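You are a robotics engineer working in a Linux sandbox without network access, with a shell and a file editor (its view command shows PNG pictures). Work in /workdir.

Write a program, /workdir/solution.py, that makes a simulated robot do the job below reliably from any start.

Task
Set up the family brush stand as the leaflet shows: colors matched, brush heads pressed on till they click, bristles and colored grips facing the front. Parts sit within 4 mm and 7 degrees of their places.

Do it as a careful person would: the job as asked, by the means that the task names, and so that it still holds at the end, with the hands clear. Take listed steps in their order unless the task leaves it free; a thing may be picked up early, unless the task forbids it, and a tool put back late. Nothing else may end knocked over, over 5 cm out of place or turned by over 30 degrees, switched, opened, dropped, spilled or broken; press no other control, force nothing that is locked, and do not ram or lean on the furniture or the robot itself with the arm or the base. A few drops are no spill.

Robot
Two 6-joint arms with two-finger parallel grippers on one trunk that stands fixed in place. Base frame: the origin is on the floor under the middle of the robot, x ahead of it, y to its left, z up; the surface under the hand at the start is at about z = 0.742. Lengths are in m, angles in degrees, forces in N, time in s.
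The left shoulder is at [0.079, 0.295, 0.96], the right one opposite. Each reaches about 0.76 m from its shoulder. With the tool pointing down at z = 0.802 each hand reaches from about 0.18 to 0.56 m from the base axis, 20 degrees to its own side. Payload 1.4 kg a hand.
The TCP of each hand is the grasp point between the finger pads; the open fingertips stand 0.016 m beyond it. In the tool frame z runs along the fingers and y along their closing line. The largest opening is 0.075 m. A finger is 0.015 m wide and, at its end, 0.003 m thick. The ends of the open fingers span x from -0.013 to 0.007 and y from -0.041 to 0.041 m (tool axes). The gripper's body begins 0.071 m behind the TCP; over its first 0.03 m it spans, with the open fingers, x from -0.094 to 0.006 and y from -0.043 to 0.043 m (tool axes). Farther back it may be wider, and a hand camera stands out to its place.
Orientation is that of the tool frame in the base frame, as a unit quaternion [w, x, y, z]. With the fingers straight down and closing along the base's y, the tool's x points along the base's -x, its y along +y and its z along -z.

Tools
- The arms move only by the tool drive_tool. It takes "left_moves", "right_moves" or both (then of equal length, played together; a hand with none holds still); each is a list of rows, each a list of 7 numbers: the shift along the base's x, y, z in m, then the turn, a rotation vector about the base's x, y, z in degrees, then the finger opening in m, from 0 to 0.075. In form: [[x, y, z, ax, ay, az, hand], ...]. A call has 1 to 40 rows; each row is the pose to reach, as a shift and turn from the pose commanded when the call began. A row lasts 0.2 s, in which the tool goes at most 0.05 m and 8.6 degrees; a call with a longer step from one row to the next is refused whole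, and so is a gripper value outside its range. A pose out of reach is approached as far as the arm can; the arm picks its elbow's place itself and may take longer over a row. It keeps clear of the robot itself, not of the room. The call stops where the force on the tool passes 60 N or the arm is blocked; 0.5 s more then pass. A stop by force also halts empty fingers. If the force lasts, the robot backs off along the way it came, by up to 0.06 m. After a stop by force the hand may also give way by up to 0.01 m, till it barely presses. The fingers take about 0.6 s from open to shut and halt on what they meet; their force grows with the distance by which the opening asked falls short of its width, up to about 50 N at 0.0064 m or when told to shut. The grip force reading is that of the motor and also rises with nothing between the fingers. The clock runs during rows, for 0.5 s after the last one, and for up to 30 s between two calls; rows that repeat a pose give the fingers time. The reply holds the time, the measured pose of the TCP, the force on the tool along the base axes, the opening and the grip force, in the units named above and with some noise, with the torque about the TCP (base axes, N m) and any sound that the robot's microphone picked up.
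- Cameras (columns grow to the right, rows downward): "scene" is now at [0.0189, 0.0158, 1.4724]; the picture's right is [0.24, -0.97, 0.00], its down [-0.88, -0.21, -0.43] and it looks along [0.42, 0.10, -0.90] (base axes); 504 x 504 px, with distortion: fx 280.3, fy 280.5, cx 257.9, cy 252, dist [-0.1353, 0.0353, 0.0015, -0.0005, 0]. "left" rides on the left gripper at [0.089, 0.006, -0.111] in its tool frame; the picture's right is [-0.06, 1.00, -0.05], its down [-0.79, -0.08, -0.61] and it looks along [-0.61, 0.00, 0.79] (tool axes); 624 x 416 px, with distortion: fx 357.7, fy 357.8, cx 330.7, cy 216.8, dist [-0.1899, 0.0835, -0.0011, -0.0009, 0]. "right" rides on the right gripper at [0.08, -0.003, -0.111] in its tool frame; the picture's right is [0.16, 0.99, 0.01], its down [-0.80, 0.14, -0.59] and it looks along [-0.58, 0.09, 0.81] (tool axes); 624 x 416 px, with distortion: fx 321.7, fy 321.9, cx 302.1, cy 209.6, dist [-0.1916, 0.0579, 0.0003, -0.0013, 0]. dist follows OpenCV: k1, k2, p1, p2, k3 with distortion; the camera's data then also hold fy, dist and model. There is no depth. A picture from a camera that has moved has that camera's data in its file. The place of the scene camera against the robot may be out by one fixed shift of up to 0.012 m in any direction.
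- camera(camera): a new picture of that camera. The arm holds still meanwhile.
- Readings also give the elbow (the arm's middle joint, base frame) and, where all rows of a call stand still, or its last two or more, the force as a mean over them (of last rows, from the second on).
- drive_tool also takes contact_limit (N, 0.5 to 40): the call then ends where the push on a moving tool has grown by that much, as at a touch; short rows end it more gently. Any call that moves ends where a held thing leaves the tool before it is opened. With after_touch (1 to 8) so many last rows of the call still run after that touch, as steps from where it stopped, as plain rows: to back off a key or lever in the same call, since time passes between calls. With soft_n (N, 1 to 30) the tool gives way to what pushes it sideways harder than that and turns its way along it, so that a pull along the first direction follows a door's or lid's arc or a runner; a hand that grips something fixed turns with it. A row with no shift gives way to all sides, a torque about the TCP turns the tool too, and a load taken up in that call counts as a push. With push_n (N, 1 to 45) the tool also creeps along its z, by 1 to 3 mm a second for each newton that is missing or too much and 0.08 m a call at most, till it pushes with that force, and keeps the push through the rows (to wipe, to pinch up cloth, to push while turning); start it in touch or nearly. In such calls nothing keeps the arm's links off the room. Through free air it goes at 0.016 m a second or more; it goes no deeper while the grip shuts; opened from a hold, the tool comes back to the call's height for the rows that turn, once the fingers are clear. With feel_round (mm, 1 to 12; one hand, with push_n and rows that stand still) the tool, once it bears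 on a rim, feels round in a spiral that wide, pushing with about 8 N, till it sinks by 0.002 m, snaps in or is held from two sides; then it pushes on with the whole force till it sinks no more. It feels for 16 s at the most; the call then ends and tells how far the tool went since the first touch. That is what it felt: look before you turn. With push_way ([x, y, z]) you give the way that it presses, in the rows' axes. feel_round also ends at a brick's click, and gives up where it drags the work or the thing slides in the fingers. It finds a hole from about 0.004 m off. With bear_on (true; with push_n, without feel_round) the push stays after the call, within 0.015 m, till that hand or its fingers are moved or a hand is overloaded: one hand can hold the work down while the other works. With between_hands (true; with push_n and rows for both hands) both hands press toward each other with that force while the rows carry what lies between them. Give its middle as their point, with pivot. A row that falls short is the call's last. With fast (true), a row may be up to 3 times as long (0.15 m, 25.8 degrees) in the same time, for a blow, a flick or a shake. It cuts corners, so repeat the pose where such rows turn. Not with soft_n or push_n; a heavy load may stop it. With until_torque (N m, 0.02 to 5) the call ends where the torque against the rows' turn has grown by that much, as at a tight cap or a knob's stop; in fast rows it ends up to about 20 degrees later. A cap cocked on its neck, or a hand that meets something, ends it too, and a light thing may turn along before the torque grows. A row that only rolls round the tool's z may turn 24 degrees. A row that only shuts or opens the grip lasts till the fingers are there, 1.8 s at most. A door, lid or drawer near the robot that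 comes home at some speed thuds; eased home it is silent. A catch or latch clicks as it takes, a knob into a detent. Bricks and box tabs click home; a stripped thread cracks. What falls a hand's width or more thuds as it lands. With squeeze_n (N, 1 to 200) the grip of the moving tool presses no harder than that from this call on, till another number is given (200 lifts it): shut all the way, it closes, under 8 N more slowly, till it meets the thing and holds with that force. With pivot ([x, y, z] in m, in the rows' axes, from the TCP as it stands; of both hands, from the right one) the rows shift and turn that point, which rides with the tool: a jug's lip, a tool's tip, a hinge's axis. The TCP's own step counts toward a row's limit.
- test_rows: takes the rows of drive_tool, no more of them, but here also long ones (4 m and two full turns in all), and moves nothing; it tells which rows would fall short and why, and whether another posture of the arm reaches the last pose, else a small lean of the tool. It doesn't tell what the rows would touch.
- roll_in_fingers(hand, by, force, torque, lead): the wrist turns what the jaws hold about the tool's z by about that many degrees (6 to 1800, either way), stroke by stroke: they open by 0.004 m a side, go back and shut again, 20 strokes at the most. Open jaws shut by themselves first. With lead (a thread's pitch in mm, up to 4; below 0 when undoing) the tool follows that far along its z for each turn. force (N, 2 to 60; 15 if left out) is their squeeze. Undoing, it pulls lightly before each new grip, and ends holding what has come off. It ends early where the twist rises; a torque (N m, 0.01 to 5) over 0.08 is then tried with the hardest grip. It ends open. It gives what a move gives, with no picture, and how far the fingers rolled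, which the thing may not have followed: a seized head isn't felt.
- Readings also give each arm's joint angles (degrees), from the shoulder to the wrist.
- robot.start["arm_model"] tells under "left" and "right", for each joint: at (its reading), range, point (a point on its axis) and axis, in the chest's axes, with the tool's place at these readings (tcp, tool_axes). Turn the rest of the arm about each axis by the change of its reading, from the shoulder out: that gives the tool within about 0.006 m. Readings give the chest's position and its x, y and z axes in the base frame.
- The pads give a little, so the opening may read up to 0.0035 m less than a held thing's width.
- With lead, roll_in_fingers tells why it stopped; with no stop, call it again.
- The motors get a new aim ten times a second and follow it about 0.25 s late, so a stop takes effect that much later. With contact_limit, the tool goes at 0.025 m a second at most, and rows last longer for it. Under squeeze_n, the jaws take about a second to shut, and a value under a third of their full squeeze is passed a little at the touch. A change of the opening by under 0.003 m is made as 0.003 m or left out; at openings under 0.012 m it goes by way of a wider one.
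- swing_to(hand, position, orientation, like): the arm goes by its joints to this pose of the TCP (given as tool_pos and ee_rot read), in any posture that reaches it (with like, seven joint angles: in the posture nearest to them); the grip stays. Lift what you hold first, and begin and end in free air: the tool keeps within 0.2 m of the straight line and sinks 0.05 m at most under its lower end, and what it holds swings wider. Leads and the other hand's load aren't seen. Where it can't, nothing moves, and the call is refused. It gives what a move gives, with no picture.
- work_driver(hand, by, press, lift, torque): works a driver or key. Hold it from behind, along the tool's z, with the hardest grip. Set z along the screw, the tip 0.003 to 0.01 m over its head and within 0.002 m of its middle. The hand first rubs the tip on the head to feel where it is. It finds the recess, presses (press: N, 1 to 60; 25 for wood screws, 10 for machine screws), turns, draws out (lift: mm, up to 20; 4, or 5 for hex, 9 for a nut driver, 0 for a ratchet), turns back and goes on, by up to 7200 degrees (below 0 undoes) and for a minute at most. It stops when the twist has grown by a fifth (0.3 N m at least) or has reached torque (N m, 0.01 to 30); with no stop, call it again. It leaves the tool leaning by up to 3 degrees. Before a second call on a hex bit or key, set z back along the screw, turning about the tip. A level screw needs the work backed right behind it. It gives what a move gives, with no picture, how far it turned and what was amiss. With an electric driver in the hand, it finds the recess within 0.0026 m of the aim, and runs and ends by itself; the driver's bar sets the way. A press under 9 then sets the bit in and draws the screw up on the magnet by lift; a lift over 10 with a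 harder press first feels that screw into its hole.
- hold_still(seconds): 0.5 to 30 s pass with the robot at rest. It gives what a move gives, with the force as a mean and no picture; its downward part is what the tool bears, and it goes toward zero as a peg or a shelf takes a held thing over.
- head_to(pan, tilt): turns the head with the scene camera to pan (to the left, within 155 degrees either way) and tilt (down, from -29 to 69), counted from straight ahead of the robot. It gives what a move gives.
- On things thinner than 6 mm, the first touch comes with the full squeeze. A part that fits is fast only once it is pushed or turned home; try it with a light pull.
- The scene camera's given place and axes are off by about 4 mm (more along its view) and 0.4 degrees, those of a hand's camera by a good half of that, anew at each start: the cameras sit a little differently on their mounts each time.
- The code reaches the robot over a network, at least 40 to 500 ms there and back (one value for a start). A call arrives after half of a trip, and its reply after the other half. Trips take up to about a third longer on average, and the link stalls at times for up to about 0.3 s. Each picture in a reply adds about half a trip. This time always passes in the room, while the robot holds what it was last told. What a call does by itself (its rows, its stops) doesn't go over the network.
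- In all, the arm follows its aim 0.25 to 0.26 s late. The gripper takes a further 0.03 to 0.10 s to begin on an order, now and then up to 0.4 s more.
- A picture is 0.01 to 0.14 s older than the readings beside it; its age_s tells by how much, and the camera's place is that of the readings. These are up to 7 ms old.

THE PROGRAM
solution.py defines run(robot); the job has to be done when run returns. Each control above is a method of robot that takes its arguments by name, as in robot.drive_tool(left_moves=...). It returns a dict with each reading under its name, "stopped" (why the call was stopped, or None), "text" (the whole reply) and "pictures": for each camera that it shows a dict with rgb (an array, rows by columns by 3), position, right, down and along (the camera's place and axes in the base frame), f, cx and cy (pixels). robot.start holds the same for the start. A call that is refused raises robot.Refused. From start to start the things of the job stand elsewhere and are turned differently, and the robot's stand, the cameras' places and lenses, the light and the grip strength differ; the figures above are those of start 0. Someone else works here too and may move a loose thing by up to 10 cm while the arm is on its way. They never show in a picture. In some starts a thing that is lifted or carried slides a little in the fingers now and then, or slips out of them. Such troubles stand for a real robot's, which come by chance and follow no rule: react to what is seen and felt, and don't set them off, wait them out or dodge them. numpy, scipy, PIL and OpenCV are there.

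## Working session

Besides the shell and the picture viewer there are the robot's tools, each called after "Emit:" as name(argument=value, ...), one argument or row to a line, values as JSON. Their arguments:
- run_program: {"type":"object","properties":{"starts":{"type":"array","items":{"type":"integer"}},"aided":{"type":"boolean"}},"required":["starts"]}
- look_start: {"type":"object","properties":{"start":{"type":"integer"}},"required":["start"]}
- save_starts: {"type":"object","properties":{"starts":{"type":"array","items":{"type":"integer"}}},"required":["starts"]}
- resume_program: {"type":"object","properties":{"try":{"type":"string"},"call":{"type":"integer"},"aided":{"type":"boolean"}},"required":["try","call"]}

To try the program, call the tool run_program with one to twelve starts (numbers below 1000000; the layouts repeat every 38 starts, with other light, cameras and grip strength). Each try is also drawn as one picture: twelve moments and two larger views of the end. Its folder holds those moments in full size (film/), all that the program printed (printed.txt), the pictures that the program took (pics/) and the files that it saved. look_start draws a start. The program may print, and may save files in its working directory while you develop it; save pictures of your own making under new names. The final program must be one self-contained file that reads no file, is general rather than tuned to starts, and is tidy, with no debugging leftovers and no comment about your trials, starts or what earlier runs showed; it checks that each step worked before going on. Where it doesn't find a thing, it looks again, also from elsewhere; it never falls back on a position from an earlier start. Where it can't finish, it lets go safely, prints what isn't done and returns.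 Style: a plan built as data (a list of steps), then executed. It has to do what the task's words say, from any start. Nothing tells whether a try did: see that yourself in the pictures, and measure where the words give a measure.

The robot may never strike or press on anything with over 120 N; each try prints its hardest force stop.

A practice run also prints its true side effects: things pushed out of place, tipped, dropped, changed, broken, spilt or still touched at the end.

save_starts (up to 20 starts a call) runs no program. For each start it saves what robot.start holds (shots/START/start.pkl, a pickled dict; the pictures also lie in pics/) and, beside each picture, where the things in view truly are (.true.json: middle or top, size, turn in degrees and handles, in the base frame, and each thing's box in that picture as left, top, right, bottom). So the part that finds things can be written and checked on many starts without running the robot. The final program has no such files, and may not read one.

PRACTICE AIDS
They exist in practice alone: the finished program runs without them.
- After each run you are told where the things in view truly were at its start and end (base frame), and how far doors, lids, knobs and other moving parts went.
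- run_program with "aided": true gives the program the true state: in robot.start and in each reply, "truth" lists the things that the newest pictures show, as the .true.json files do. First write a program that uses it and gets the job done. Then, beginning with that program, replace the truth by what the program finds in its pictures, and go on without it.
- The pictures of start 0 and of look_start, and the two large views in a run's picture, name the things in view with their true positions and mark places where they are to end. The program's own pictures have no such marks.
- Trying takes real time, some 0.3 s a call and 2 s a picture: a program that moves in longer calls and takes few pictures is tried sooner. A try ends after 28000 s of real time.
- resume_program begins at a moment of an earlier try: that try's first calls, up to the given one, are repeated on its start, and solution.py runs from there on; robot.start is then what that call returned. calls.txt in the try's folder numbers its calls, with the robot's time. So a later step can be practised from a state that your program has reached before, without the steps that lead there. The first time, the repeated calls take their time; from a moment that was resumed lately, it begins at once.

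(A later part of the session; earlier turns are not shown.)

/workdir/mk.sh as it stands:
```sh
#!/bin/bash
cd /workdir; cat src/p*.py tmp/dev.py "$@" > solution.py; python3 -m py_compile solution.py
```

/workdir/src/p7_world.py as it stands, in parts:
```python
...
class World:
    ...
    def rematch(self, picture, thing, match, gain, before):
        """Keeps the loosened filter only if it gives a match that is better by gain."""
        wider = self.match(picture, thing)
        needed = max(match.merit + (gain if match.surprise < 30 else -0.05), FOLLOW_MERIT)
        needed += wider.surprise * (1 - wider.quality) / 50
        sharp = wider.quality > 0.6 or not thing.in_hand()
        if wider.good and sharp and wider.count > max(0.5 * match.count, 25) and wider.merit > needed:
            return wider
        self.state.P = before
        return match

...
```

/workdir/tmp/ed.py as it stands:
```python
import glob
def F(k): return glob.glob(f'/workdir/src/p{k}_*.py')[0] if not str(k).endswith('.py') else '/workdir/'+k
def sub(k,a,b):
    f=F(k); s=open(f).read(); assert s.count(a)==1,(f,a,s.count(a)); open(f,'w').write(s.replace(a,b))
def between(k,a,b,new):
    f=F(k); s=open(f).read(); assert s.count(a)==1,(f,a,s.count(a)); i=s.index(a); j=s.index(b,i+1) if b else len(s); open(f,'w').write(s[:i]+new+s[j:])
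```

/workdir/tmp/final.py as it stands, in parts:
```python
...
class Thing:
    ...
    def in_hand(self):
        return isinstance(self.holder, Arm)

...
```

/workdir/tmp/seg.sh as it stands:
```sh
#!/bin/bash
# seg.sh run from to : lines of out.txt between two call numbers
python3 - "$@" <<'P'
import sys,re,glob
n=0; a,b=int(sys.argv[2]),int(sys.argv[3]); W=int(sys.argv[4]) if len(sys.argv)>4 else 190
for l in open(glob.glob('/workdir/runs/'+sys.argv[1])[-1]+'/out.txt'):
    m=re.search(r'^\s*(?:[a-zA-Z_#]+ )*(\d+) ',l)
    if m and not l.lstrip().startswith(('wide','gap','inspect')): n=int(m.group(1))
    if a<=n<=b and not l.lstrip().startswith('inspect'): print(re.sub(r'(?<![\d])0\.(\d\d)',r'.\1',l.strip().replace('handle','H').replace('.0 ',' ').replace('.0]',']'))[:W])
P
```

```bash
cd /workdir/tmp && cat > e.py <<'E'
from ed import *
sub('7',"sharp = wider.quality > 0.6 or not thing.in_hand()","sharp = wider.quality > 0.6 or not thing.in_hand() or thing.kind != 'head'")
E
python3 e.py && cd .. && awk 'length>120 {print FILENAME": "FNR": "length}' src/p*.py; rm -f runs/05[2-4]_*/s*.pkl; sed -i 's/^/ /;s/^ //' tmp/judge.py; cat tmp/judge.py | cut -c1-220; ./mk.sh && echo built
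```

```text
import sys,glob,pickle,numpy as np
def wrap(a,p=360): return (a+p/2)%p-p/2
X={'pink':-112,'blue':-60,'green':-8,'floss':40,'gray':104,'yellow':104}
Z={'handle':87,'ring':145,'head':186,'box':26,'saucer':10.5,'cup':47}
for d in sorted(glob.glob('/workdir/runs/'+sys.argv[1])):
    L=pickle.load(open(d+'/calls.pkl','rb')); last={}; heads=[]
    for _,_,o in L:
        for t in o.get('truth',[]):
            if 'size' not in t: continue
            if t['name']=='brush head': heads=[h for h in heads if np.hypot(*np.subtract(h['centre'],t['centre'])[:2])>.02]+[t]
            else: last[t['name']]=t
    s=last['family brush stand']; a=np.radians(s['yaw']); R=np.array([[np.cos(a),np.sin(a),0],[-np.sin(a),np.cos(a),0],[0,0,1]])
    heads=[h for h in heads if h['centre'][2]>s['centre'][2]+.15]; bad=[]; worst=[0,0]
    for t in list(last.values())+heads:
        w=t['name'].split(); k=w[-1]
        if k not in Z: continue
        p=R@np.subtract(t['centre'],s['centre'])*1000
        x=min((-112,-60,-8),key=lambda x:abs(x-p[0])) if k=='head' else X[w[0]]
        e=np.linalg.norm(p-[x,-1.5*(k=='head'),Z[k]]); y=abs(wrap(t['yaw']-s['yaw'],180 if k=='box' else 360)) if k in('handle','head','box') else 0
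        worst=np.maximum(worst,[e,y])
        if e>4 or y>6 or t['tilt']>5: bad.append(f"{t['name']} {e:.1f}mm {y:.0f}deg t{t['tilt']}")
    snaps=sum(l.startswith('heard') and 'snap' in l for _,_,o in L for l in o['text'].splitlines())
    msg=[l.strip() for l in open(d+'/out.txt') if l.startswith(('Stopped','The hands','Traceback'))]
    print(d[14:],'OK' if not bad and snaps>=3 and len(heads)==3 else 'FAIL',np.round(worst,1),'snaps',snaps,*bad,*msg)
built
```

```bash
cd /workdir && sed -i "s/>s\['centre'\]\[2\]+.15\]; bad/>s['centre'][2]+.15][-3:]; bad/" tmp/judge.py && python3 tmp/judge.py '055*t92' && grep -c "is_decoy" solution.py && grep -c "thing.kind != 'head'$" solution.py
```

```text
055_start92 OK [1.2 2. ] snaps 3
2
1
```

Emit:
run_program(
  starts=[88,93,94,95,96,97,98,99,100,101,103,104],
  aided=true,
)

```text
start 88: the program ran to its end; ended at 1596 s after 763 calls; force stops 0; side effects: none; picture: runs/056_start88/film.png
truly, at the start (base frame, m): family brush stand middle [0.544, 0.103, 0.765], turned 177.0 degrees; pink toothbrush handle middle [0.554, 0.375, 0.832], turned -139.0 degrees; pink ring middle [0.488, -0.094, 0.752], turned 14.0 degrees; blue toothbrush handle middle [0.543, 0.316, 0.832], turned 109.0 degrees; blue ring middle [0.463, -0.149, 0.752], turned 6.0 degrees; green toothbrush handle middle [0.565, 0.434, 0.832], turned -94.0 degrees; green ring middle [0.381, -0.129, 0.752], turned -20.0 degrees; floss box middle [0.433, 0.531, 0.767], turned 77.0 degrees; gray drip saucer middle [0.365, -0.191, 0.755], turned 116.0 degrees; yellow rinsing cup middle [0.452, 0.366, 0.788], turned -26.0 degrees; brush head middle [0.543, -0.149, 0.784], turned -132.0 degrees; brush head middle [0.51, -0.21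, 0.784], turned -121.0 degrees; brush head middle [0.469, -0.273, 0.784], turned -148.0 degrees; handle tray middle [0.49, 0.387, 0.752], turned -101.0 degrees; brush head tray middle [0.448, -0.172, 0.756], turned -113.0 degrees
truly, at the end (base frame, m): family brush stand middle [0.544, 0.103, 0.765], turned 177.0 degrees; pink toothbrush handle middle [0.656, 0.098, 0.852], turned 177.0 degrees; blue toothbrush handle middle [0.604, 0.099, 0.852], turned -179.0 degrees; blue ring middle [0.604, 0.099, 0.91], turned 38.0 degrees; green toothbrush handle middle [0.551, 0.103, 0.852], turned 177.0 degrees; green ring middle [0.552, 0.103, 0.91], turned 2.0 degrees; floss box middle [0.504, 0.105, 0.791], turned -3.0 degrees; gray drip saucer middle [0.44, 0.108, 0.775], turned 144.0 degrees; yellow rinsing cup middle [0.439, 0.108, 0.812], turned -57.0 degrees; brush head middle [0.656, 0.1, 0.951], turned 176.0 degrees; brush head middle [0.604, 0.101, 0.95], turned 174.0 degrees; brush head middle [0.552, 0.104, 0.95], turned 177.0 degrees; handle tray middle [0.485, 0.383, 0.752], turned -101.0 degrees; brush head tray middle [0.452, -0.172, 0.756], turned -114.0 degrees

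start 93: the program ran to its end; ended at 1092 s after 580 calls; force stops 0; side effects: none; picture: runs/056_start93/film.png
truly, at the start (base frame, m): family brush stand middle [0.518, 0.054, 0.762], turned 17.0 degrees; pink toothbrush handle middle [0.527, 0.262, 0.829], turned -47.0 degrees; pink ring middle [0.459, -0.191, 0.749], turned -128.0 degrees; blue toothbrush handle middle [0.54, 0.321, 0.829], turned 139.0 degrees; blue ring middle [0.452, -0.304, 0.749], turned 25.0 degrees; green toothbrush handle middle [0.553, 0.379, 0.829], turned -47.0 degrees; green ring middle [0.522, -0.36, 0.745], turned 91.0 degrees; floss box middle [0.46, 0.389, 0.768], turned -154.0 degrees; gray drip saucer middle [0.42, -0.239, 0.752], turned 128.0 degrees; yellow rinsing cup middle [0.422, 0.321, 0.785], turned 63.0 degrees; brush head middle [0.513, -0.162, 0.782], turned -60.0 degrees; brush head middle [0.503, -0.241, 0.782], turned -109.0 degrees; brush head middle [0.524, -0.296, 0.786], turned -92.0 degrees; brush head tray middle [0.462, -0.234, 0.753], turned -92.0 degrees; handle tray middle [0.477, 0.335, 0.749], turned -103.0 degrees
truly, at the end (base frame, m): family brush stand middle [0.518, 0.054, 0.762], turned 17.0 degrees; pink toothbrush handle middle [0.41, 0.023, 0.849], turned 17.0 degrees; blue toothbrush handle middle [0.46, 0.038, 0.849], turned 15.0 degrees; blue ring middle [0.46, 0.038, 0.907], turned 141.0 degrees; green toothbrush handle middle [0.509, 0.052, 0.849], turned 16.0 degrees; green ring middle [0.51, 0.052, 0.907], turned 54.0 degrees; floss box middle [0.556, 0.066, 0.788], turned -163.0 degrees; gray drip saucer middle [0.617, 0.084, 0.772], turned 125.0 degrees; yellow rinsing cup middle [0.618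, 0.084, 0.809], turned 33.0 degrees; brush head middle [0.51, 0.051, 0.948], turned 16.0 degrees; brush head middle [0.461, 0.036, 0.948], turned 16.0 degrees; brush head middle [0.411, 0.022, 0.948], turned 18.0 degrees; handle tray middle [0.477, 0.335, 0.749], turned -103.0 degrees; brush head tray middle [0.47, -0.241, 0.753], turned -90.0 degrees

start 94: the program ran to its end; ended at 1324 s after 590 calls; force stops 0; side effects: none; picture: runs/056_start94/film.png
truly, at the start (base frame, m): family brush stand middle [0.481, 0.23, 0.758], turned 31.0 degrees; pink toothbrush handle middle [0.464, 0.416, 0.825], turned 42.0 degrees; pink ring middle [0.424, -0.055, 0.745], turned -173.0 degrees; blue toothbrush handle middle [0.47, 0.476, 0.825], turned -46.0 degrees; blue ring middle [0.415, -0.178, 0.745], turned -124.0 degrees; green toothbrush handle middle [0.459, 0.356, 0.825], turned -162.0 degrees; green ring middle [0.427, -0.098, 0.745], turned 142.0 degrees; floss box middle [0.34, 0.497, 0.764], turned -162.0 degrees; gray drip saucer middle [0.365, -0.097, 0.748], turned 45.0 degrees; yellow rinsing cup middle [0.373, 0.379, 0.781], turned 28.0 degrees; brush head middle [0.492, -0.038, 0.777], turned -104.0 degrees; brush head middle [0.512, -0.125, 0.777], turned -107.0 degrees; brush head middle [0.474, -0.163, 0.777], turned -104.0 degrees; handle tray middle [0.4, 0.422, 0.745], turned -96.0 degrees; brush head tray middle [0.437, -0.103, 0.749], turned -93.0 degrees
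truly, at the end (base frame, m): family brush stand middle [0.481, 0.23, 0.758], turned 31.0 degrees; pink toothbrush handle middle [0.384, 0.174, 0.845], turned 30.0 degrees; blue toothbrush handle middle [0.429, 0.2, 0.845], turned 29.0 degrees; blue ring middle [0.429, 0.2, 0.903], turned -55.0 degrees; green toothbrush handle middle [0.474, 0.227, 0.845], turned 31.0 degrees; green ring middle [0.474, 0.227, 0.903], turned -178.0 degrees; floss box middle [0.515, 0.251, 0.784], turned -149.0 degrees; gray drip saucer middle [0.57, 0.283, 0.768], turned 70.0 degrees; yellow rinsing cup middle [0.569, 0.283, 0.805], turned 17.0 degrees; brush head middle [0.475, 0.226, 0.943], turned 29.0 degrees; brush head middle [0.429, 0.198, 0.944], turned 30.0 degrees; brush head middle [0.385, 0.173, 0.943], turned 29.0 degrees; handle tray middle [0.399, 0.422, 0.745], turned -96.0 degrees

start 95: the program ran to its end; ended at 1590 s after 697 calls; force stops 0; side effects: none; picture: runs/056_start95/film.png
truly, at the start (base frame, m): family brush stand middle [0.544, 0.072, 0.758], turned -18.0 degrees; pink toothbrush handle middle [0.512, 0.319, 0.825], turned -72.0 degrees; pink ring middle [0.47, -0.218, 0.745], turned 173.0 degrees; blue toothbrush handle middle [0.51, 0.259, 0.825], turned -40.0 degrees; blue ring middle [0.511, -0.235, 0.745], turned -112.0 degrees; green toothbrush handle middle [0.514, 0.379, 0.825], turned -115.0 degrees; green ring middle [0.449, -0.156, 0.745], turned 110.0 degrees; floss box middle [0.415, 0.37, 0.764], turned -29.0 degrees; gray drip saucer middle [0.421, -0.268, 0.749], turned 135.0 degrees; yellow rinsing cup middle [0.418, 0.267, 0.781], turned 111.0 degrees; brush head middle [0.532, -0.163, 0.778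], turned -90.0 degrees; brush head middle [0.539, -0.207, 0.782], turned -78.0 degrees; brush head middle [0.543, -0.291, 0.778], turned -68.0 degrees; handle tray middle [0.447, 0.322, 0.745], turned -92.0 degrees; brush head tray middle [0.476, -0.22, 0.749], turned -78.0 degrees
truly, at the end (base frame, m): family brush stand middle [0.544, 0.072, 0.758], turned -18.0 degrees; pink toothbrush handle middle [0.437, 0.107, 0.845], turned -18.0 degrees; pink ring middle [0.437, 0.107, 0.903], turned -151.0 degrees; blue toothbrush handle middle [0.486, 0.09, 0.845], turned -19.0 degrees; blue ring middle [0.486, 0.091, 0.903], turned -95.0 degrees; green toothbrush handle middle [0.536, 0.075, 0.845], turned -19.0 degrees; green ring middle [0.536, 0.075, 0.903], turned 139.0 degrees; floss box middle [0.582, 0.06, 0.784], turned -19.0 degrees; gray drip saucer middle [0.642, 0.04, 0.769], turned -176.0 degrees; yellow rinsing cup middle [0.643, 0.041, 0.805], turned 94.0 degrees; brush head middle [0.535, 0.073, 0.944], turned -20.0 degrees; brush head middle [0.486, 0.089, 0.944], turned -16.0 degrees; brush head middle [0.436, 0.106, 0.944], turned -18.0 degrees; handle tray middle [0.447, 0.322, 0.745], turned -92.0 degrees; brush head tray middle [0.477, -0.219, 0.749], turned -79.0 degrees

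start 96: the program ran to its end; ended at 1373 s after 692 calls; force stops 0; side effects: none; picture: runs/056_start96/film.png
truly, at the start (base frame, m): family brush stand middle [0.5, 0.098, 0.761], turned 149.0 degrees; pink toothbrush handle middle [0.524, 0.353, 0.828], turned -162.0 degrees; pink ring middle [0.493, -0.223, 0.748], turned 64.0 degrees; blue toothbrush handle middle [0.527, 0.413, 0.828], turned 143.0 degrees; blue ring middle [0.508, -0.273, 0.748], turned -145.0 degrees; green toothbrush handle middle [0.522, 0.293, 0.828], turned -94.0 degrees; green ring middle [0.471, -0.172, 0.748], turned 4.0 degrees; floss box middle [0.456, 0.389, 0.767], turned 2.0 degrees; gray drip saucer middle [0.432, -0.287, 0.751], turned -98.0 degrees; yellow rinsing cup middle [0.406, 0.316, 0.784], turned 64.0 degrees; brush head middle [0.514, -0.159, 0.78], turned -88.0 degrees; brush head middle [0.544, -0.206, 0.784], turned -116.0 degrees; brush head middle [0.547, -0.283, 0.78], turned -98.0 degrees; brush head tray middle [0.481, -0.214, 0.752], turned -84.0 degrees; handle tray middle [0.46, 0.356, 0.748], turned -93.0 degrees
truly, at the end (base frame, m): family brush stand middle [0.5, 0.098, 0.761], turned 149.0 degrees; pink toothbrush handle middle [0.596, 0.039, 0.848], turned 149.0 degrees; pink ring middle [0.596, 0.039, 0.906], turned 86.0 degrees; blue toothbrush handle middle [0.55, 0.066, 0.848], turned 149.0 degrees; blue ring middle [0.551, 0.067, 0.906], turned -113.0 degrees; green toothbrush handle middle [0.506, 0.094, 0.848], turned 149.0 degrees; green ring middle [0.506, 0.094, 0.906], turned 26.0 degrees; floss box middle [0.465, 0.119, 0.787], turned -31.0 degrees; gray drip saucer middle [0.411, 0.152, 0.771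], turned -2.0 degrees; yellow rinsing cup middle [0.411, 0.152, 0.808], turned 36.0 degrees; brush head middle [0.596, 0.04, 0.947], turned 149.0 degrees; brush head middle [0.551, 0.067, 0.946], turned 151.0 degrees; brush head middle [0.507, 0.096, 0.947], turned 148.0 degrees; handle tray middle [0.459, 0.356, 0.748], turned -93.0 degrees; brush head tray middle [0.481, -0.213, 0.752], turned -84.0 degrees

start 97: the program ran to its end; ended at 1197 s after 627 calls; force stops 0; side effects: none; picture: runs/056_start97/film.png
truly, at the start (base frame, m): family brush stand middle [0.456, -0.032, 0.758], turned -46.0 degrees; pink toothbrush handle middle [0.418, 0.316, 0.825], turned 27.0 degrees; pink ring middle [0.37, -0.408, 0.741], turned 171.0 degrees; blue toothbrush handle middle [0.397, 0.372, 0.825], turned 141.0 degrees; blue ring middle [0.404, -0.208, 0.745], turned -149.0 degrees; green toothbrush handle middle [0.439, 0.26, 0.825], turned -62.0 degrees; green ring middle [0.329, -0.348, 0.745], turned 136.0 degrees; floss box middle [0.308, 0.34, 0.764], turned -26.0 degrees; gray drip saucer middle [0.326, -0.297, 0.748], turned 46.0 degrees; yellow rinsing cup middle [0.337, 0.259, 0.781], turned -34.0 degrees; brush head middle [0.472, -0.186, 0.778], turned -98.0 degrees; brush head middle [0.485, -0.254, 0.778], turned -108.0 degrees; brush head middle [0.452, -0.317, 0.778], turned -64.0 degrees; handle tray middle [0.357, 0.293, 0.745], turned -69.0 degrees; brush head tray middle [0.4, -0.277, 0.749], turned -83.0 degrees
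truly, at the end (base frame, m): family brush stand middle [0.456, -0.032, 0.758], turned -46.0 degrees; pink toothbrush handle middle [0.378, 0.05, 0.845], turned -47.0 degrees; pink ring middle [0.378, 0.05, 0.903], turned -61.0 degrees; blue toothbrush handle middle [0.414, 0.012, 0.845], turned -44.0 degrees; blue ring middle [0.415, 0.012, 0.903], turned 168.0 degrees; green toothbrush handle middle [0.45, -0.026, 0.845], turned -47.0 degrees; green ring middle [0.45, -0.025, 0.903], turned 142.0 degrees; floss box middle [0.483, -0.061, 0.784], turned 134.0 degrees; gray drip saucer middle [0.526, -0.107, 0.768], turned -5.0 degrees; yellow rinsing cup middle [0.525, -0.108, 0.805], turned -75.0 degrees; brush head middle [0.448, -0.027, 0.944], turned -47.0 degrees; brush head middle [0.413, 0.011, 0.944], turned -47.0 degrees; brush head middle [0.377, 0.049, 0.944], turned -47.0 degrees; handle tray middle [0.356, 0.293, 0.745], turned -69.0 degrees; brush head tray middle [0.41, -0.28, 0.749], turned -83.0 degrees; blue pajama top middle [0.537, 0.554, 0.766], its own corners (two of the hem, then the upper outer ends) [[0.561, 0.565, 0.749], [0.537, 0.572, 0.738], [0.469, 0.636, 0.738], [0.572, 0.457, 0.752]], the middle of its top edge [0.487, 0.531, 0.738], 22% lying open

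start 98: the program ran to its end; ended at 1143 s after 616 calls; force stops 0; side effects: none; picture: runs/056_start98/film.png
truly, at the start (base frame, m): family brush stand middle [0.501, 0.015, 0.762], turned -81.0 degrees; pink toothbrush handle middle [0.511, 0.382, 0.829], turned -31.0 degrees; pink ring middle [0.478, -0.267, 0.749], turned 68.0 degrees; blue toothbrush handle middle [0.513, 0.322, 0.829], turned 22.0 degrees; blue ring middle [0.479, -0.186, 0.749], turned -15.0 degrees; green toothbrush handle middle [0.516, 0.262, 0.829], turned 69.0 degrees; green ring middle [0.524, -0.385, 0.745], turned 157.0 degrees; floss box middle [0.457, 0.314, 0.768], turned 18.0 degrees; gray drip saucer middle [0.382, -0.325, 0.752], turned -51.0 degrees; yellow rinsing cup middle [0.397, 0.298, 0.785], turned 27.0 degrees; brush head middle [0.51, -0.212, 0.782], turned -81.0 degrees; brush head middle [0.52, -0.261, 0.786], turned -90.0 degrees; brush head middle [0.521, -0.32, 0.786], turned -128.0 degrees; handle tray middle [0.448, 0.319, 0.749], turned -88.0 degrees; brush head tray middle [0.457, -0.261, 0.753], turned -90.0 degrees
truly, at the end (base frame, m): family brush stand middle [0.501, 0.015, 0.762], turned -81.0 degrees; pink toothbrush handle middle [0.482, 0.125, 0.849], turned -79.0 degrees; blue toothbrush handle middle [0.491, 0.075, 0.849], turned -81.0 degrees; blue ring middle [0.491, 0.074, 0.907], turned 84.0 degrees; green toothbrush handle middle [0.499, 0.024, 0.849], turned -81.0 degrees; green ring middle [0.499, 0.024, 0.907], turned 126.0 degrees; floss box middle [0.507, -0.024, 0.788], turned 99.0 degrees; gray drip saucer middle [0.517, -0.087, 0.772], turned -58.0 degrees; yellow rinsing cup middle [0.517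, -0.087, 0.809], turned -11.0 degrees; brush head middle [0.498, 0.023, 0.948], turned -80.0 degrees; brush head middle [0.489, 0.074, 0.948], turned -79.0 degrees; brush head middle [0.481, 0.126, 0.948], turned -83.0 degrees; handle tray middle [0.448, 0.319, 0.749], turned -88.0 degrees; brush head tray middle [0.46, -0.26, 0.753], turned -90.0 degrees

start 99: the program ran to its end; ended at 1050 s after 535 calls; force stops 0; side effects: none; picture: runs/056_start99/film.png
truly, at the start (base frame, m): family brush stand middle [0.428, 0.058, 0.764], turned 28.0 degrees; pink toothbrush handle middle [0.432, 0.339, 0.831], turned 40.0 degrees; pink ring middle [0.443, -0.315, 0.747], turned 27.0 degrees; blue toothbrush handle middle [0.425, 0.279, 0.831], turned -112.0 degrees; blue ring middle [0.386, -0.157, 0.751], turned -39.0 degrees; green toothbrush handle middle [0.438, 0.398, 0.831], turned 114.0 degrees; green ring middle [0.377, -0.324, 0.747], turned -126.0 degrees; floss box middle [0.416, 0.507, 0.766], turned -79.0 degrees; gray drip saucer middle [0.354, -0.248, 0.754], turned -19.0 degrees; yellow rinsing cup middle [0.302, 0.324, 0.787], turned 135.0 degrees; brush head middle [0.459, -0.131, 0.788], turned -85.0 degrees; brush head middle [0.465, -0.19, 0.788], turned -85.0 degrees; brush head middle [0.448, -0.255, 0.784], turned -90.0 degrees; brush head tray middle [0.402, -0.196, 0.755], turned -85.0 degrees; handle tray middle [0.367, 0.346, 0.751], turned -96.0 degrees
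truly, at the end (base frame, m): family brush stand middle [0.428, 0.058, 0.764], turned 28.0 degrees; pink toothbrush handle middle [0.329, 0.006, 0.851], turned 28.0 degrees; blue toothbrush handle middle [0.375, 0.031, 0.851], turned 27.0 degrees; green toothbrush handle middle [0.421, 0.055, 0.851], turned 28.0 degrees; green ring middle [0.421, 0.054, 0.909], turned -1.0 degrees; floss box middle [0.464, 0.077, 0.79], turned -151.0 degrees; gray drip saucer middle [0.52, 0.107, 0.774], turned -23.0 degrees; yellow rinsing cup middle [0.52, 0.106, 0.811], turned 146.0 degrees; brush head middle [0.422, 0.053, 0.95], turned 29.0 degrees; brush head middle [0.376, 0.029, 0.95], turned 26.0 degrees; brush head middle [0.33, 0.005, 0.95], turned 28.0 degrees; handle tray middle [0.366, 0.346, 0.751], turned -96.0 degrees; brush head tray middle [0.403, -0.198, 0.755], turned -85.0 degrees; blue pajama top middle [0.517, 0.644, 0.773], its own corners (two of the hem, then the upper outer ends) [[0.54, 0.656, 0.755], [0.517, 0.662, 0.744], [0.447, 0.724, 0.744], [0.556, 0.548, 0.759]], the middle of its top edge [0.468, 0.619, 0.745], 22% lying open

start 100: the program ran to its end; ended at 854 s after 402 calls; force stops 0; side effects: tb pink ring is still touched; picture: runs/056_start100/film.png
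truly, at the start (base frame, m): family brush stand middle [0.425, 0.188, 0.771], turned 158.0 degrees; pink toothbrush handle middle [0.425, 0.529, 0.838], turned 51.0 degrees; pink ring middle [0.498, -0.198, 0.754], turned -156.0 degrees; blue toothbrush handle middle [0.416, 0.41, 0.838], turned 142.0 degrees; blue ring middle [0.388, -0.031, 0.758], turned 38.0 degrees; green toothbrush handle middle [0.42, 0.47, 0.838], turned -61.0 degrees; green ring middle [0.335, -0.17, 0.758], turned -128.0 degrees; floss box middle [0.367, 0.526, 0.777], turned -150.0 degrees; gray drip saucer middle [0.348, -0.107, 0.761], turned 118.0 degrees; yellow rinsing cup middle [0.309, 0.427, 0.794], turned -83.0 degrees; brush head middle [0.476, -0.001, 0.791], turned -100.0 degrees; brush head middle [0.44, -0.094, 0.791], turned -101.0 degrees; brush head middle [0.474, -0.119, 0.791], turned -86.0 degrees; handle tray middle [0.355, 0.474, 0.758], turned -94.0 degrees; brush head tray middle [0.404, -0.088, 0.762], turned -84.0 degrees
truly, at the end (base frame, m): family brush stand middle [0.425, 0.188, 0.771], turned 158.0 degrees; pink toothbrush handle middle [0.598, 0.2, 0.764], turned 28.0 degrees; pink ring middle [0.28, 0.438, 1.013], turned -83.0 degrees; blue toothbrush handle middle [0.48, 0.167, 0.858], turned 159.0 degrees; blue ring middle [0.388, -0.031, 0.758], turned 38.0 degrees; green toothbrush handle middle [0.433, 0.186, 0.858], turned 158.0 degrees; green ring middle [0.335, -0.17, 0.758], turned -128.0 degrees; floss box middle [0.387, 0.203, 0.797], turned 158.0 degrees; gray drip saucer middle [0.328, 0.228, 0.781], turned 145.0 degrees; yellow rinsing cup middle [0.327, 0.228, 0.818], turned -121.0 degrees; brush head middle [0.476, -0.001,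 0.791], turned -100.0 degrees; brush head middle [0.44, -0.094, 0.791], turned -101.0 degrees; brush head middle [0.474, -0.119, 0.791], turned -86.0 degrees; handle tray middle [0.355, 0.474, 0.758], turned -94.0 degrees

start 101: the program ran to its end; ended at 1696 s after 838 calls; force stops 0; side effects: none; picture: runs/056_start101/film.png
truly, at the start (base frame, m): family brush stand middle [0.527, 0.076, 0.755], turned -130.0 degrees; pink toothbrush handle middle [0.534, 0.358, 0.822], turned 174.0 degrees; pink ring middle [0.44, -0.259, 0.742], turned 108.0 degrees; blue toothbrush handle middle [0.53, 0.418, 0.822], turned -147.0 degrees; blue ring middle [0.501, -0.159, 0.742], turned -31.0 degrees; green toothbrush handle middle [0.539, 0.299, 0.822], turned -29.0 degrees; green ring middle [0.464, -0.214, 0.742], turned 88.0 degrees; floss box middle [0.379, 0.382, 0.761], turned 1.0 degrees; gray drip saucer middle [0.414, -0.152, 0.746], turned 83.0 degrees; yellow rinsing cup middle [0.424, 0.319, 0.778], turned -81.0 degrees; brush head middle [0.546, -0.139, 0.775], turned -128.0 degrees; brush head middle [0.545, -0.208, 0.779], turned -72.0 degrees; brush head middle [0.518, -0.279, 0.775], turned -101.0 degrees; handle tray middle [0.47, 0.353, 0.742], turned -85.0 degrees; brush head tray middle [0.484, -0.19, 0.746], turned -106.0 degrees; blue pajama top middle [0.681, 0.64, 0.764], its own corners (two of the hem, then the upper outer ends) [[0.705, 0.65, 0.746], [0.682, 0.658, 0.735], [0.618, 0.726, 0.735], [0.711, 0.541, 0.75]], the middle of its top edge [0.63, 0.62, 0.736], 22% lying open
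truly, at the end (base frame, m): family brush stand middle [0.527, 0.076, 0.755], turned -130.0 degrees; pink toothbrush handle middle [0.599, 0.162, 0.842], turned -130.0 degrees; pink ring middle [0.599, 0.162, 0.9], turned 94.0 degrees; blue toothbrush handle middle [0.566, 0.122, 0.842], turned -130.0 degrees; green toothbrush handle middle [0.532, 0.083, 0.842], turned -130.0 degrees; floss box middle [0.501, 0.045, 0.781], turned -130.0 degrees; gray drip saucer middle [0.46, -0.004, 0.766], turned 123.0 degrees; yellow rinsing cup middle [0.459, -0.004, 0.802], turned -113.0 degrees; brush head middle [0.598, 0.163, 0.941], turned -130.0 degrees; brush head middle [0.565, 0.123, 0.941], turned -129.0 degrees; brush head middle [0.531, 0.084, 0.941], turned -128.0 degrees; handle tray middle [0.469, 0.353, 0.742], turned -85.0 degrees; brush head tray middle [0.485, -0.191, 0.746], turned -106.0 degrees

start 103: the program ran to its end; ended at 1706 s after 825 calls; force stops 0; side effects: none; picture: runs/056_start103/film.png
truly, at the start (base frame, m): family brush stand middle [0.455, 0.065, 0.762], turned 161.0 degrees; pink toothbrush handle middle [0.484, 0.32, 0.829], turned 91.0 degrees; pink ring middle [0.413, -0.343, 0.745], turned 44.0 degrees; blue toothbrush handle middle [0.493, 0.379, 0.829], turned 65.0 degrees; blue ring middle [0.315, -0.238, 0.749], turned 170.0 degrees; green toothbrush handle middle [0.475, 0.261, 0.829], turned -15.0 degrees; green ring middle [0.349, -0.147, 0.749], turned 154.0 degrees; floss box middle [0.349, 0.392, 0.768], turned 167.0 degrees; gray drip saucer middle [0.291, -0.18, 0.752], turned -149.0 degrees; yellow rinsing cup middle [0.38, 0.309, 0.785], turned 64.0 degrees; brush head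 middle [0.409, -0.148, 0.782], turned -78.0 degrees; brush head middle [0.406, -0.2, 0.782], turned -121.0 degrees; brush head middle [0.403, -0.252, 0.782], turned -87.0 degrees; brush head tray middle [0.364, -0.199, 0.753], turned -95.0 degrees; handle tray middle [0.42, 0.33, 0.749], turned -98.0 degrees
truly, at the end (base frame, m): family brush stand middle [0.455, 0.065, 0.762], turned 161.0 degrees; pink toothbrush handle middle [0.56, 0.028, 0.849], turned 161.0 degrees; blue toothbrush handle middle [0.511, 0.046, 0.849], turned 162.0 degrees; green toothbrush handle middle [0.462, 0.063, 0.849], turned 161.0 degrees; green ring middle [0.462, 0.062, 0.907], turned -168.0 degrees; floss box middle [0.417, 0.078, 0.788], turned 160.0 degrees; gray drip saucer middle [0.356, 0.1, 0.772], turned 17.0 degrees; yellow rinsing cup middle [0.356, 0.099, 0.809], turned 31.0 degrees; brush head middle [0.561, 0.029, 0.948], turned 159.0 degrees; brush head middle [0.512, 0.047, 0.948], turned 161.0 degrees; brush head middle [0.463, 0.064, 0.947], turned 160.0 degrees; handle tray middle [0.418, 0.329, 0.749], turned -98.0 degrees; brush head tray middle [0.363, -0.2, 0.753], turned -95.0 degrees; blue pajama top middle [0.607, 0.6, 0.771], its own corners (two of the hem, then the upper outer ends) [[0.632, 0.608, 0.753], [0.61, 0.618, 0.742], [0.55, 0.69, 0.742], [0.63, 0.499, 0.757]], the middle of its top edge [0.555, 0.584, 0.742], 22% lying open

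start 104: the program ran to its end; ended at 1591 s after 796 calls; force stops 0; side effects: none; picture: runs/056_start104/film.png
truly, at the start (base frame, m): family brush stand middle [0.52, 0.056, 0.763], turned 174.0 degrees; pink toothbrush handle middle [0.532, 0.233, 0.83], turned 116.0 degrees; pink ring middle [0.483, -0.306, 0.75], turned 119.0 degrees; blue ring middle [0.46, -0.182, 0.75], turned -22.0 degrees; green toothbrush handle middle [0.547, 0.291, 0.83], turned -92.0 degrees; green ring middle [0.405, -0.328, 0.75], turned -117.0 degrees; floss box middle [0.555, 0.439, 0.765], turned -61.0 degrees; gray drip saucer middle [0.425, -0.258, 0.754], turned -89.0 degrees; yellow rinsing cup middle [0.42, 0.27, 0.786], turned 134.0 degrees; brush head middle [0.534, -0.18, 0.787], turned -109.0 degrees; brush head middle [0.544, -0.255, 0.783], turned -71.0 degrees; brush head middle [0.551, -0.289, 0.783], turned -59.0 degrees; handle tray middle [0.484, 0.307, 0.75], turned -104.0 degrees; brush head tray middle [0.475, -0.246, 0.754], turned -85.0 degrees
truly, at the end (base frame, m): family brush stand middle [0.51, 0.06, 0.763], turned 175.0 degrees; pink toothbrush handle middle [0.62, 0.05, 0.85], turned 175.0 degrees; blue toothbrush handle middle [0.57, 0.054, 0.85], turned 175.0 degrees; green toothbrush handle middle [0.518, 0.059, 0.85], turned 177.0 degrees; green ring middle [0.518, 0.06, 0.908], turned -4.0 degrees; floss box middle [0.47, 0.063, 0.789], turned 175.0 degrees; gray drip saucer middle [0.407, 0.069, 0.774], turned -78.0 degrees; yellow rinsing cup middle [0.405, 0.069, 0.81], turned 110.0 degrees; brush head middle [0.621, 0.052, 0.949], turned 173.0 degrees; brush head middle [0.57, 0.055, 0.949], turned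 173.0 degrees; brush head middle [0.518, 0.061, 0.949], turned 174.0 degrees; handle tray middle [0.483, 0.307, 0.75], turned -105.0 degrees; brush head tray middle [0.478, -0.245, 0.754], turned -85.0 degrees
```

```bash
cd /workdir; python3 tmp/judge.py '056*' | cut -c1-330; N=40 python3 tmp/ev.py '056_*' | sed 's/D:[a-z]*[0-9]* | //g; s/## [0-9]* heard: snap | //g; s/grasp, grasp, reach, reach//g; s/BLOCKED [0-9]* [a-z]* ring [5-7].[0-9] for 0 | //g' | cut -c1-600; tmp/seg.sh '056_*t100' 330 402 170 | cut -c1-170
```

```text
056_start100 FAIL [400.6 130. ] snaps 0 pink toothbrush handle 128.6mm 130deg t90 pink ring 395.7mm 0deg t40 blue ring 268.6mm 0deg t0 green ring 400.6mm 0deg t0 Stopped because the place is out of reach. Not done: rings onto their handles; grips still to the front; heads pressed on, bristles to the front; everything still in pl
056_start101 OK [1.2 2. ] snaps 3
056_start103 OK [1.4 2. ] snaps 3
056_start104 OK [2.2 2. ] snaps 3
056_start88 OK [1.4 4. ] snaps 3
056_start93 OK [2.2 2. ] snaps 3
056_start94 OK [2.3 2. ] snaps 3
056_start95 OK [1.3 2. ] snaps 3
056_start96 OK [2.1 2. ] snaps 3
056_start97 OK [3.5 2. ] snaps 3
056_start98 OK [1.6 2. ] snaps 3
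056_start99 OK [1.2 2. ] snaps 3
== 056_start100
## 325 heard: thud | TROUBLE 327 the pink ring is stuck on the pink handle lift | TROUBLE 393 the pink handle is not where it was insert, insert | Stopped because the place is out of reach. Not done: rings onto their handles; grips still to the front; heads | The hands may not be clear, because the place is out of reach.
== 056_start101
D:c837
== 056_start103
TROUBLE 296 the fingers do not get to the blue handle turn_to_front, twist, twist,  | D:c824
== 056_start104
MOVED head 441-449 [3. 1. 0.] | ## stopped 568 stopped in row 14 (left hand): the arm was blocked; the commanded pose is now the measured one | MOVED brush 567-570 [-10.   4.   1.] | D:c795
== 056_start88
MOVED handle 260-262 [-5. -4.  0.] | MOVED head 313-321 [ 4.  1. -1.] | D:c762
== 056_start93
MOVED head 333-341 [ 6. -1.  2.] | MOVED head 363-371 [ 1. -5.  0.] | D:c579
== 056_start94
D:c589
== 056_start95
TROUBLE 481 the head may have turned , confirm | D:c696
== 056_start96
D:c691
== 056_start97
MOVED head 313-321 [ 5. -2.  2.] | MOVED head 346-349 [ 5. -1. -2.] | D:c626
== 056_start98
MOVED head 537-539 [3. 1. 0.] | D:c615
== 056_start99
TROUBLE 69 the saucer is not where it was , confirm | D:c534
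330 l pinkring!(84,.24,.21,8) [-29.3 -163.2 172.7 0]
332 l pinkring!(63,.22,.40,5) [-29.3 -163.2 172.8 0]
334 l pinkH!(147,.03,.02,1) pinkring!(93,.46,.40,20) [-29.4 -163.2 172.8 0]
336 l pinkH!(121,.12,.07,3) [-29.3 -163.2 172.8 0]
found 336 pink ring 2.09 [584.7 313.1 759.9] [9.4 1.1 -1.9 0]
338 l pinkH!(210,.08,.11,1) [9.5 1.2 -1.8 0]
340 l pinkH!(168,.13,.12,0) pinkring(17,.76,1.12,1) [8.9 0.9 -0.8 0]
342 l pinkH!(146,.12,.13,2) pinkring(17,.76,1.30,0) [8.9 1.2 -0.9 0]
344 l pinkH!(318,.10,.10,2) [8.9 1.1 -0.9 0]
346 l pinkH!(205,.21,.14,1) [8.9 1.1 -0.9 0]
348 l pinkring(30,.97,1.28,2) [8.5 1.4 -0.6 0]
350 l pinkring(84,.64,1.07,7) [8.6 2 -0.6 0]
grasp 350 pink ring left pitch 65 z 13 q [-16 75 41.9 65.7 61.9 81.1] doubt 6.5
353 l pinkring(60,.90,1.33,6) [8.3 1.9 -0.3 0]
355 l pinkring(39,.92,1.35,4) [8.4 1.7 -0.5 0]
357 l pinkring(40,.82,1.20,0) [8.4 1.6 -0.4 0]
365 l  [7.6 1.9 -0.2 0]
gap 17.5 in hand [-0.4 -0.1 -0.8 -0.1 -1.6 0.6]
367 l  [8.2 0.6 0.1 0]
insert 367 pink ring ending -172,0
370 l pinkH!(69,.45,.52,4) [9.9 -1.1 0.6 0] [-63.2 -52.5 95.6 130.2] est[-0.6 -0.7 57.4 0.1 0.7 0.1] true[-74 -52 86 6.5] tilt 1,90
372 l pinkH!(53,.36,.58,7) [10 -0.7 0.8 0] [-63.1 -52.5 95.6 130.2] est[-0.5 -0.3 35.6 0 0.1 0.1] true[-74 -52 64 6.5] tilt 1,90
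wide pink ring .00,0->2.25 [0.2 2.7 2.6 -0.4 -4.9 -1.3]
376 l pinkH!(53,.08,.24,1) pinkring(72,.85,1.41,3) [10.7 -1.5 4.2 0] [-63.1 -52.5 95.6 130.2] est[1.9 0.6 37.6 -4 -9.9 -4.8] true[-73 -50 63 6.5] tilt 1,90
385 l pinkH!(37,.43,.46,5) pinkring(37,.86,1.43,0) [11.3 -0.5 4.2 0] [-63.1 -52.5 95.6 130.2] est[-0.7 -0.4 31.5 -4.8 -8.5 -5] true[-76 -52 57 6.5] tilt 1,90
TROUBLE 393 the pink H is not where it was ['work_on', 'advance', 'insert', 'insert']
stand_on 394 pink ring [584 313.6 760.7]
stand_on 395 pink ring [584 313.6 760.7]
stand_on 396 pink ring [584 313.6 760.7]
stand_on 397 pink ring [584 313.6 760.7]
stand_on 398 pink ring [584 313.6 760.7]
stand_on 399 pink ring [584 313.6 760.7]
stand_on 400 pink ring [584 313.6 760.7]
Stopped because the place is out of reach. Not done: rings onto their Hs; grips still to the front; heads pressed on, bristles to the front; everything still in place; ea
stand_on 401 pink ring [584 313.6 760.7]
The hands may not be clear, because the place is out of reach.
```

```bash
cd /workdir && tmp/seg.sh '056_*t100' 258 329 170 | cut -c1-165 | tail -42;  tmp/seg.sh '056_*t104' 562 580 170 | cut -c1-165
```

```text
260 l greenH(293,.76,1.22,1) [6.3 0.5 1.6 -0]
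DONE 260 528s green H est[0.3 0.2 -0 0 -0 -0.3] true[0.6 1 0 0] tilt 0,0
grasp 260 pink ring right pitch 50 z 15 q [-0.1 45.1 101.8 17.1 43.1 -65.8] doubt 10.0
264 r pinkring(86,.83,1.20,1) bluering!(37,.38,1.20,1) [6.9 0.9 1.4 0]
266 r pinkring(100,.90,1.11,1) [6.9 1 1.4 0]
wide pink H 1.02,1->1.35 [1.8 -0.1 1.7 0 0.3 -1]
268 r pinkring(110,.75,1.00,1) [7 1 1.4 0]
276 r pinkring(76,.63,1.18,6) [7.1 0.5 1.6 0]
gap 17.5 in hand [-0.6 0.1 0.7 -0.7 -3 0.1]
wide pink ring 1.53,1->1.89 [0.1 -0.5 1.4 1.8 0.4 -0.3]
278 r pinkring(76,.72,1.17,5) [6.9 1.6 1.7 0]
insert 278 pink ring ending 83,0
280 r pinkH(84,.77,.82,1) pinkring(75,.73,1.28,1) [6.9 2.1 1.1 0] [6.6 0.1 1.5 0] est[-0.2 4.9 43.5 0.2 -0.2 0.1] true[-1 3 44 -63.5] tilt 0,0
282 r pinkH(93,.61,.84,1) pinkring(75,.69,1.26,0) [7.1 1.3 1.2 0] [6.6 -0.2 1.5 0] est[-2 1.5 28.6 -0.2 0.6 0.1] true[-3 0 29 -63.5] tilt 1,0
291 r pinkH(93,.76,.77,1) pinkring(75,.69,1.23,0) [6.5 1.3 1.2 0] [6.7 -0.4 1.5 -0.1] est[0.3 -0.5 38.7 -0.5 -0.3 -0.5] true[0 -2 39 -63.5] tilt 1,0
294 r pinkH(95,.78,.92,1) pinkring(75,.69,1.31,0) [7.2 0.9 1.1 0] [6.8 -0.3 1.5 -0.1] est[-0.1 0.1 33.6 -0.1 0.4 -1.2] true[-1 -1 34 -64.5] tilt 1,0
296 r pinkH(109,.74,.88,1) pinkring(66,.62,1.11,0) [7.5 1.2 1.5 0] [6.6 0.6 1.5 -0.1] est[-1.7 -1.5 15.9 -0.8 1 -1.2] true[-3 -2 16 -64.5] tilt 2,1
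wide pink ring 1.56,1->2.05 [-0.2 -0.3 2.5 -1.7 1.1 -0.2]
299 r pinkH(120,.77,1.00,3) pinkring(40,.85,1.20,2) [6.9 0.3 0.3 0] [6.7 0.7 1.5 -0.7] est[-0.8 -0.8 -1.2 -6.8 5.7 1] true[-1 0 0 -61.5] tilt 1,0
303 r pinkH(108,.75,.84,2) pinkring(71,.45,1.17,2) [6.2 0.8 0.4 0] [6.6 -0 1.5 -1.6] est[-0.4 0.3 -1.1 -6.7 5.3 1.3] true[0 0 0 -62.5] tilt 0,0
306 r pinkring(67,.63,1.11,4) [6.1 0.7 0.9 0]
308 r pinkH(185,.55,.93,3) [6.7 0.7 1.5 -4.7]
grasp 308 pink ring left pitch 30 z 16 q [16.9 35 72.3 47.3 92.5 20.7] doubt 4.0
312 l pinkring(91,.63,1.29,9) [6.4 1 0.6 0]
314 l pinkring(101,.64,1.34,8) [6.5 0.9 0.8 0]
316 l pinkring(108,.61,1.30,2) [6.5 0.9 0.8 0]
320 l pinkring(72,.74,1.31,7) [7.1 0.8 1.3 0]
gap 18.3 in hand [0 -0.6 0.3 -1.1 -1.4 -0.6]
322 l pinkring(79,.75,1.25,2) [6.5 0.8 2.4 0]
## 325 heard: thud
327 l pinkring!(86,.21,.10,6) [-29.3 -163.2 172.8 0]
TROUBLE 327 the pink ring is stuck on the pink H ['work_on', 'advance', 'lift']
563 l pinkH(118,.69,.95,3) head(76,.92,.66,1) [-1.8 -1.5 2.3 0.8] [-1.3 -1 2.9 -0.1] est[-0.1 -0 5.7 -0.4 0.2 -0.3] true[0.8 0.5 6 -2] tilt 1,0
565 l pinkH(119,.67,.94,3) head(76,.92,.67,0) [-2.4 -1.9 2.1 0.8] [-3.2 0.1 2.4 -0.1] est[2.4 -1.5 5 -0.5 -0.2 -0.3] true[1.8 0.5 6 -2] tilt 1,1
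567 l pinkH(122,.71,1.01,2) head(76,.97,.67,1) [-1.9 -1.2 1.9 0.8] [-2.2 -0.9 2.9 -0.1] est[0.8 -0.7 4.3 -0.4 -0 -0.3] true[0.8 -0.5 5 -2] tilt 1,0
## 568 heard: snap
## stopped 568 stopped in row 14 (left hand): the arm was blocked; the commanded pose is now the measured one
wide pink H 1.44,11->1.82 [-2.2 -0.5 -7 0.4 -0.1 -0.8]
570 l pinkH(123,.79,1.03,6) head(76,.87,.72,0) [6.3 -5.5 2.8 1.1] [7.6 -5.3 2.5 -1] est[-0.4 0 0.1 0.4 0.2 -0.1] true[2.8 -0.5 0 -3] tilt 2,1
574 l pinkH(103,.59,1.00,6) head(151,.60,.88,6) [9.1 -7 2.2 0.8] [8.2 -5.1 2.9 -0.4] est[0.5 -0.9 -0.5 0.1 -0.4 -0.4] true[0.8 0.5 0 -2] tilt 0,0
DONE 574 1066s head est[-0 -0.1 -0 0 -0 -0.4] true[0.8 0.5 0 -2] tilt 0,0
wide head .36,1->1.85 [-4.9 1.2 2.3 0 -0.4 0]
wide head .15,0->1.80 [-4.7 0.6 2.3 0.1 -8.7 3.2]
577 r head(99,.86,.99,4) [0.5 -3.7 2.3 -0.6]
579 r head(95,.91,1.31,2) [-0.1 -3.7 2.4 -1.1]
```

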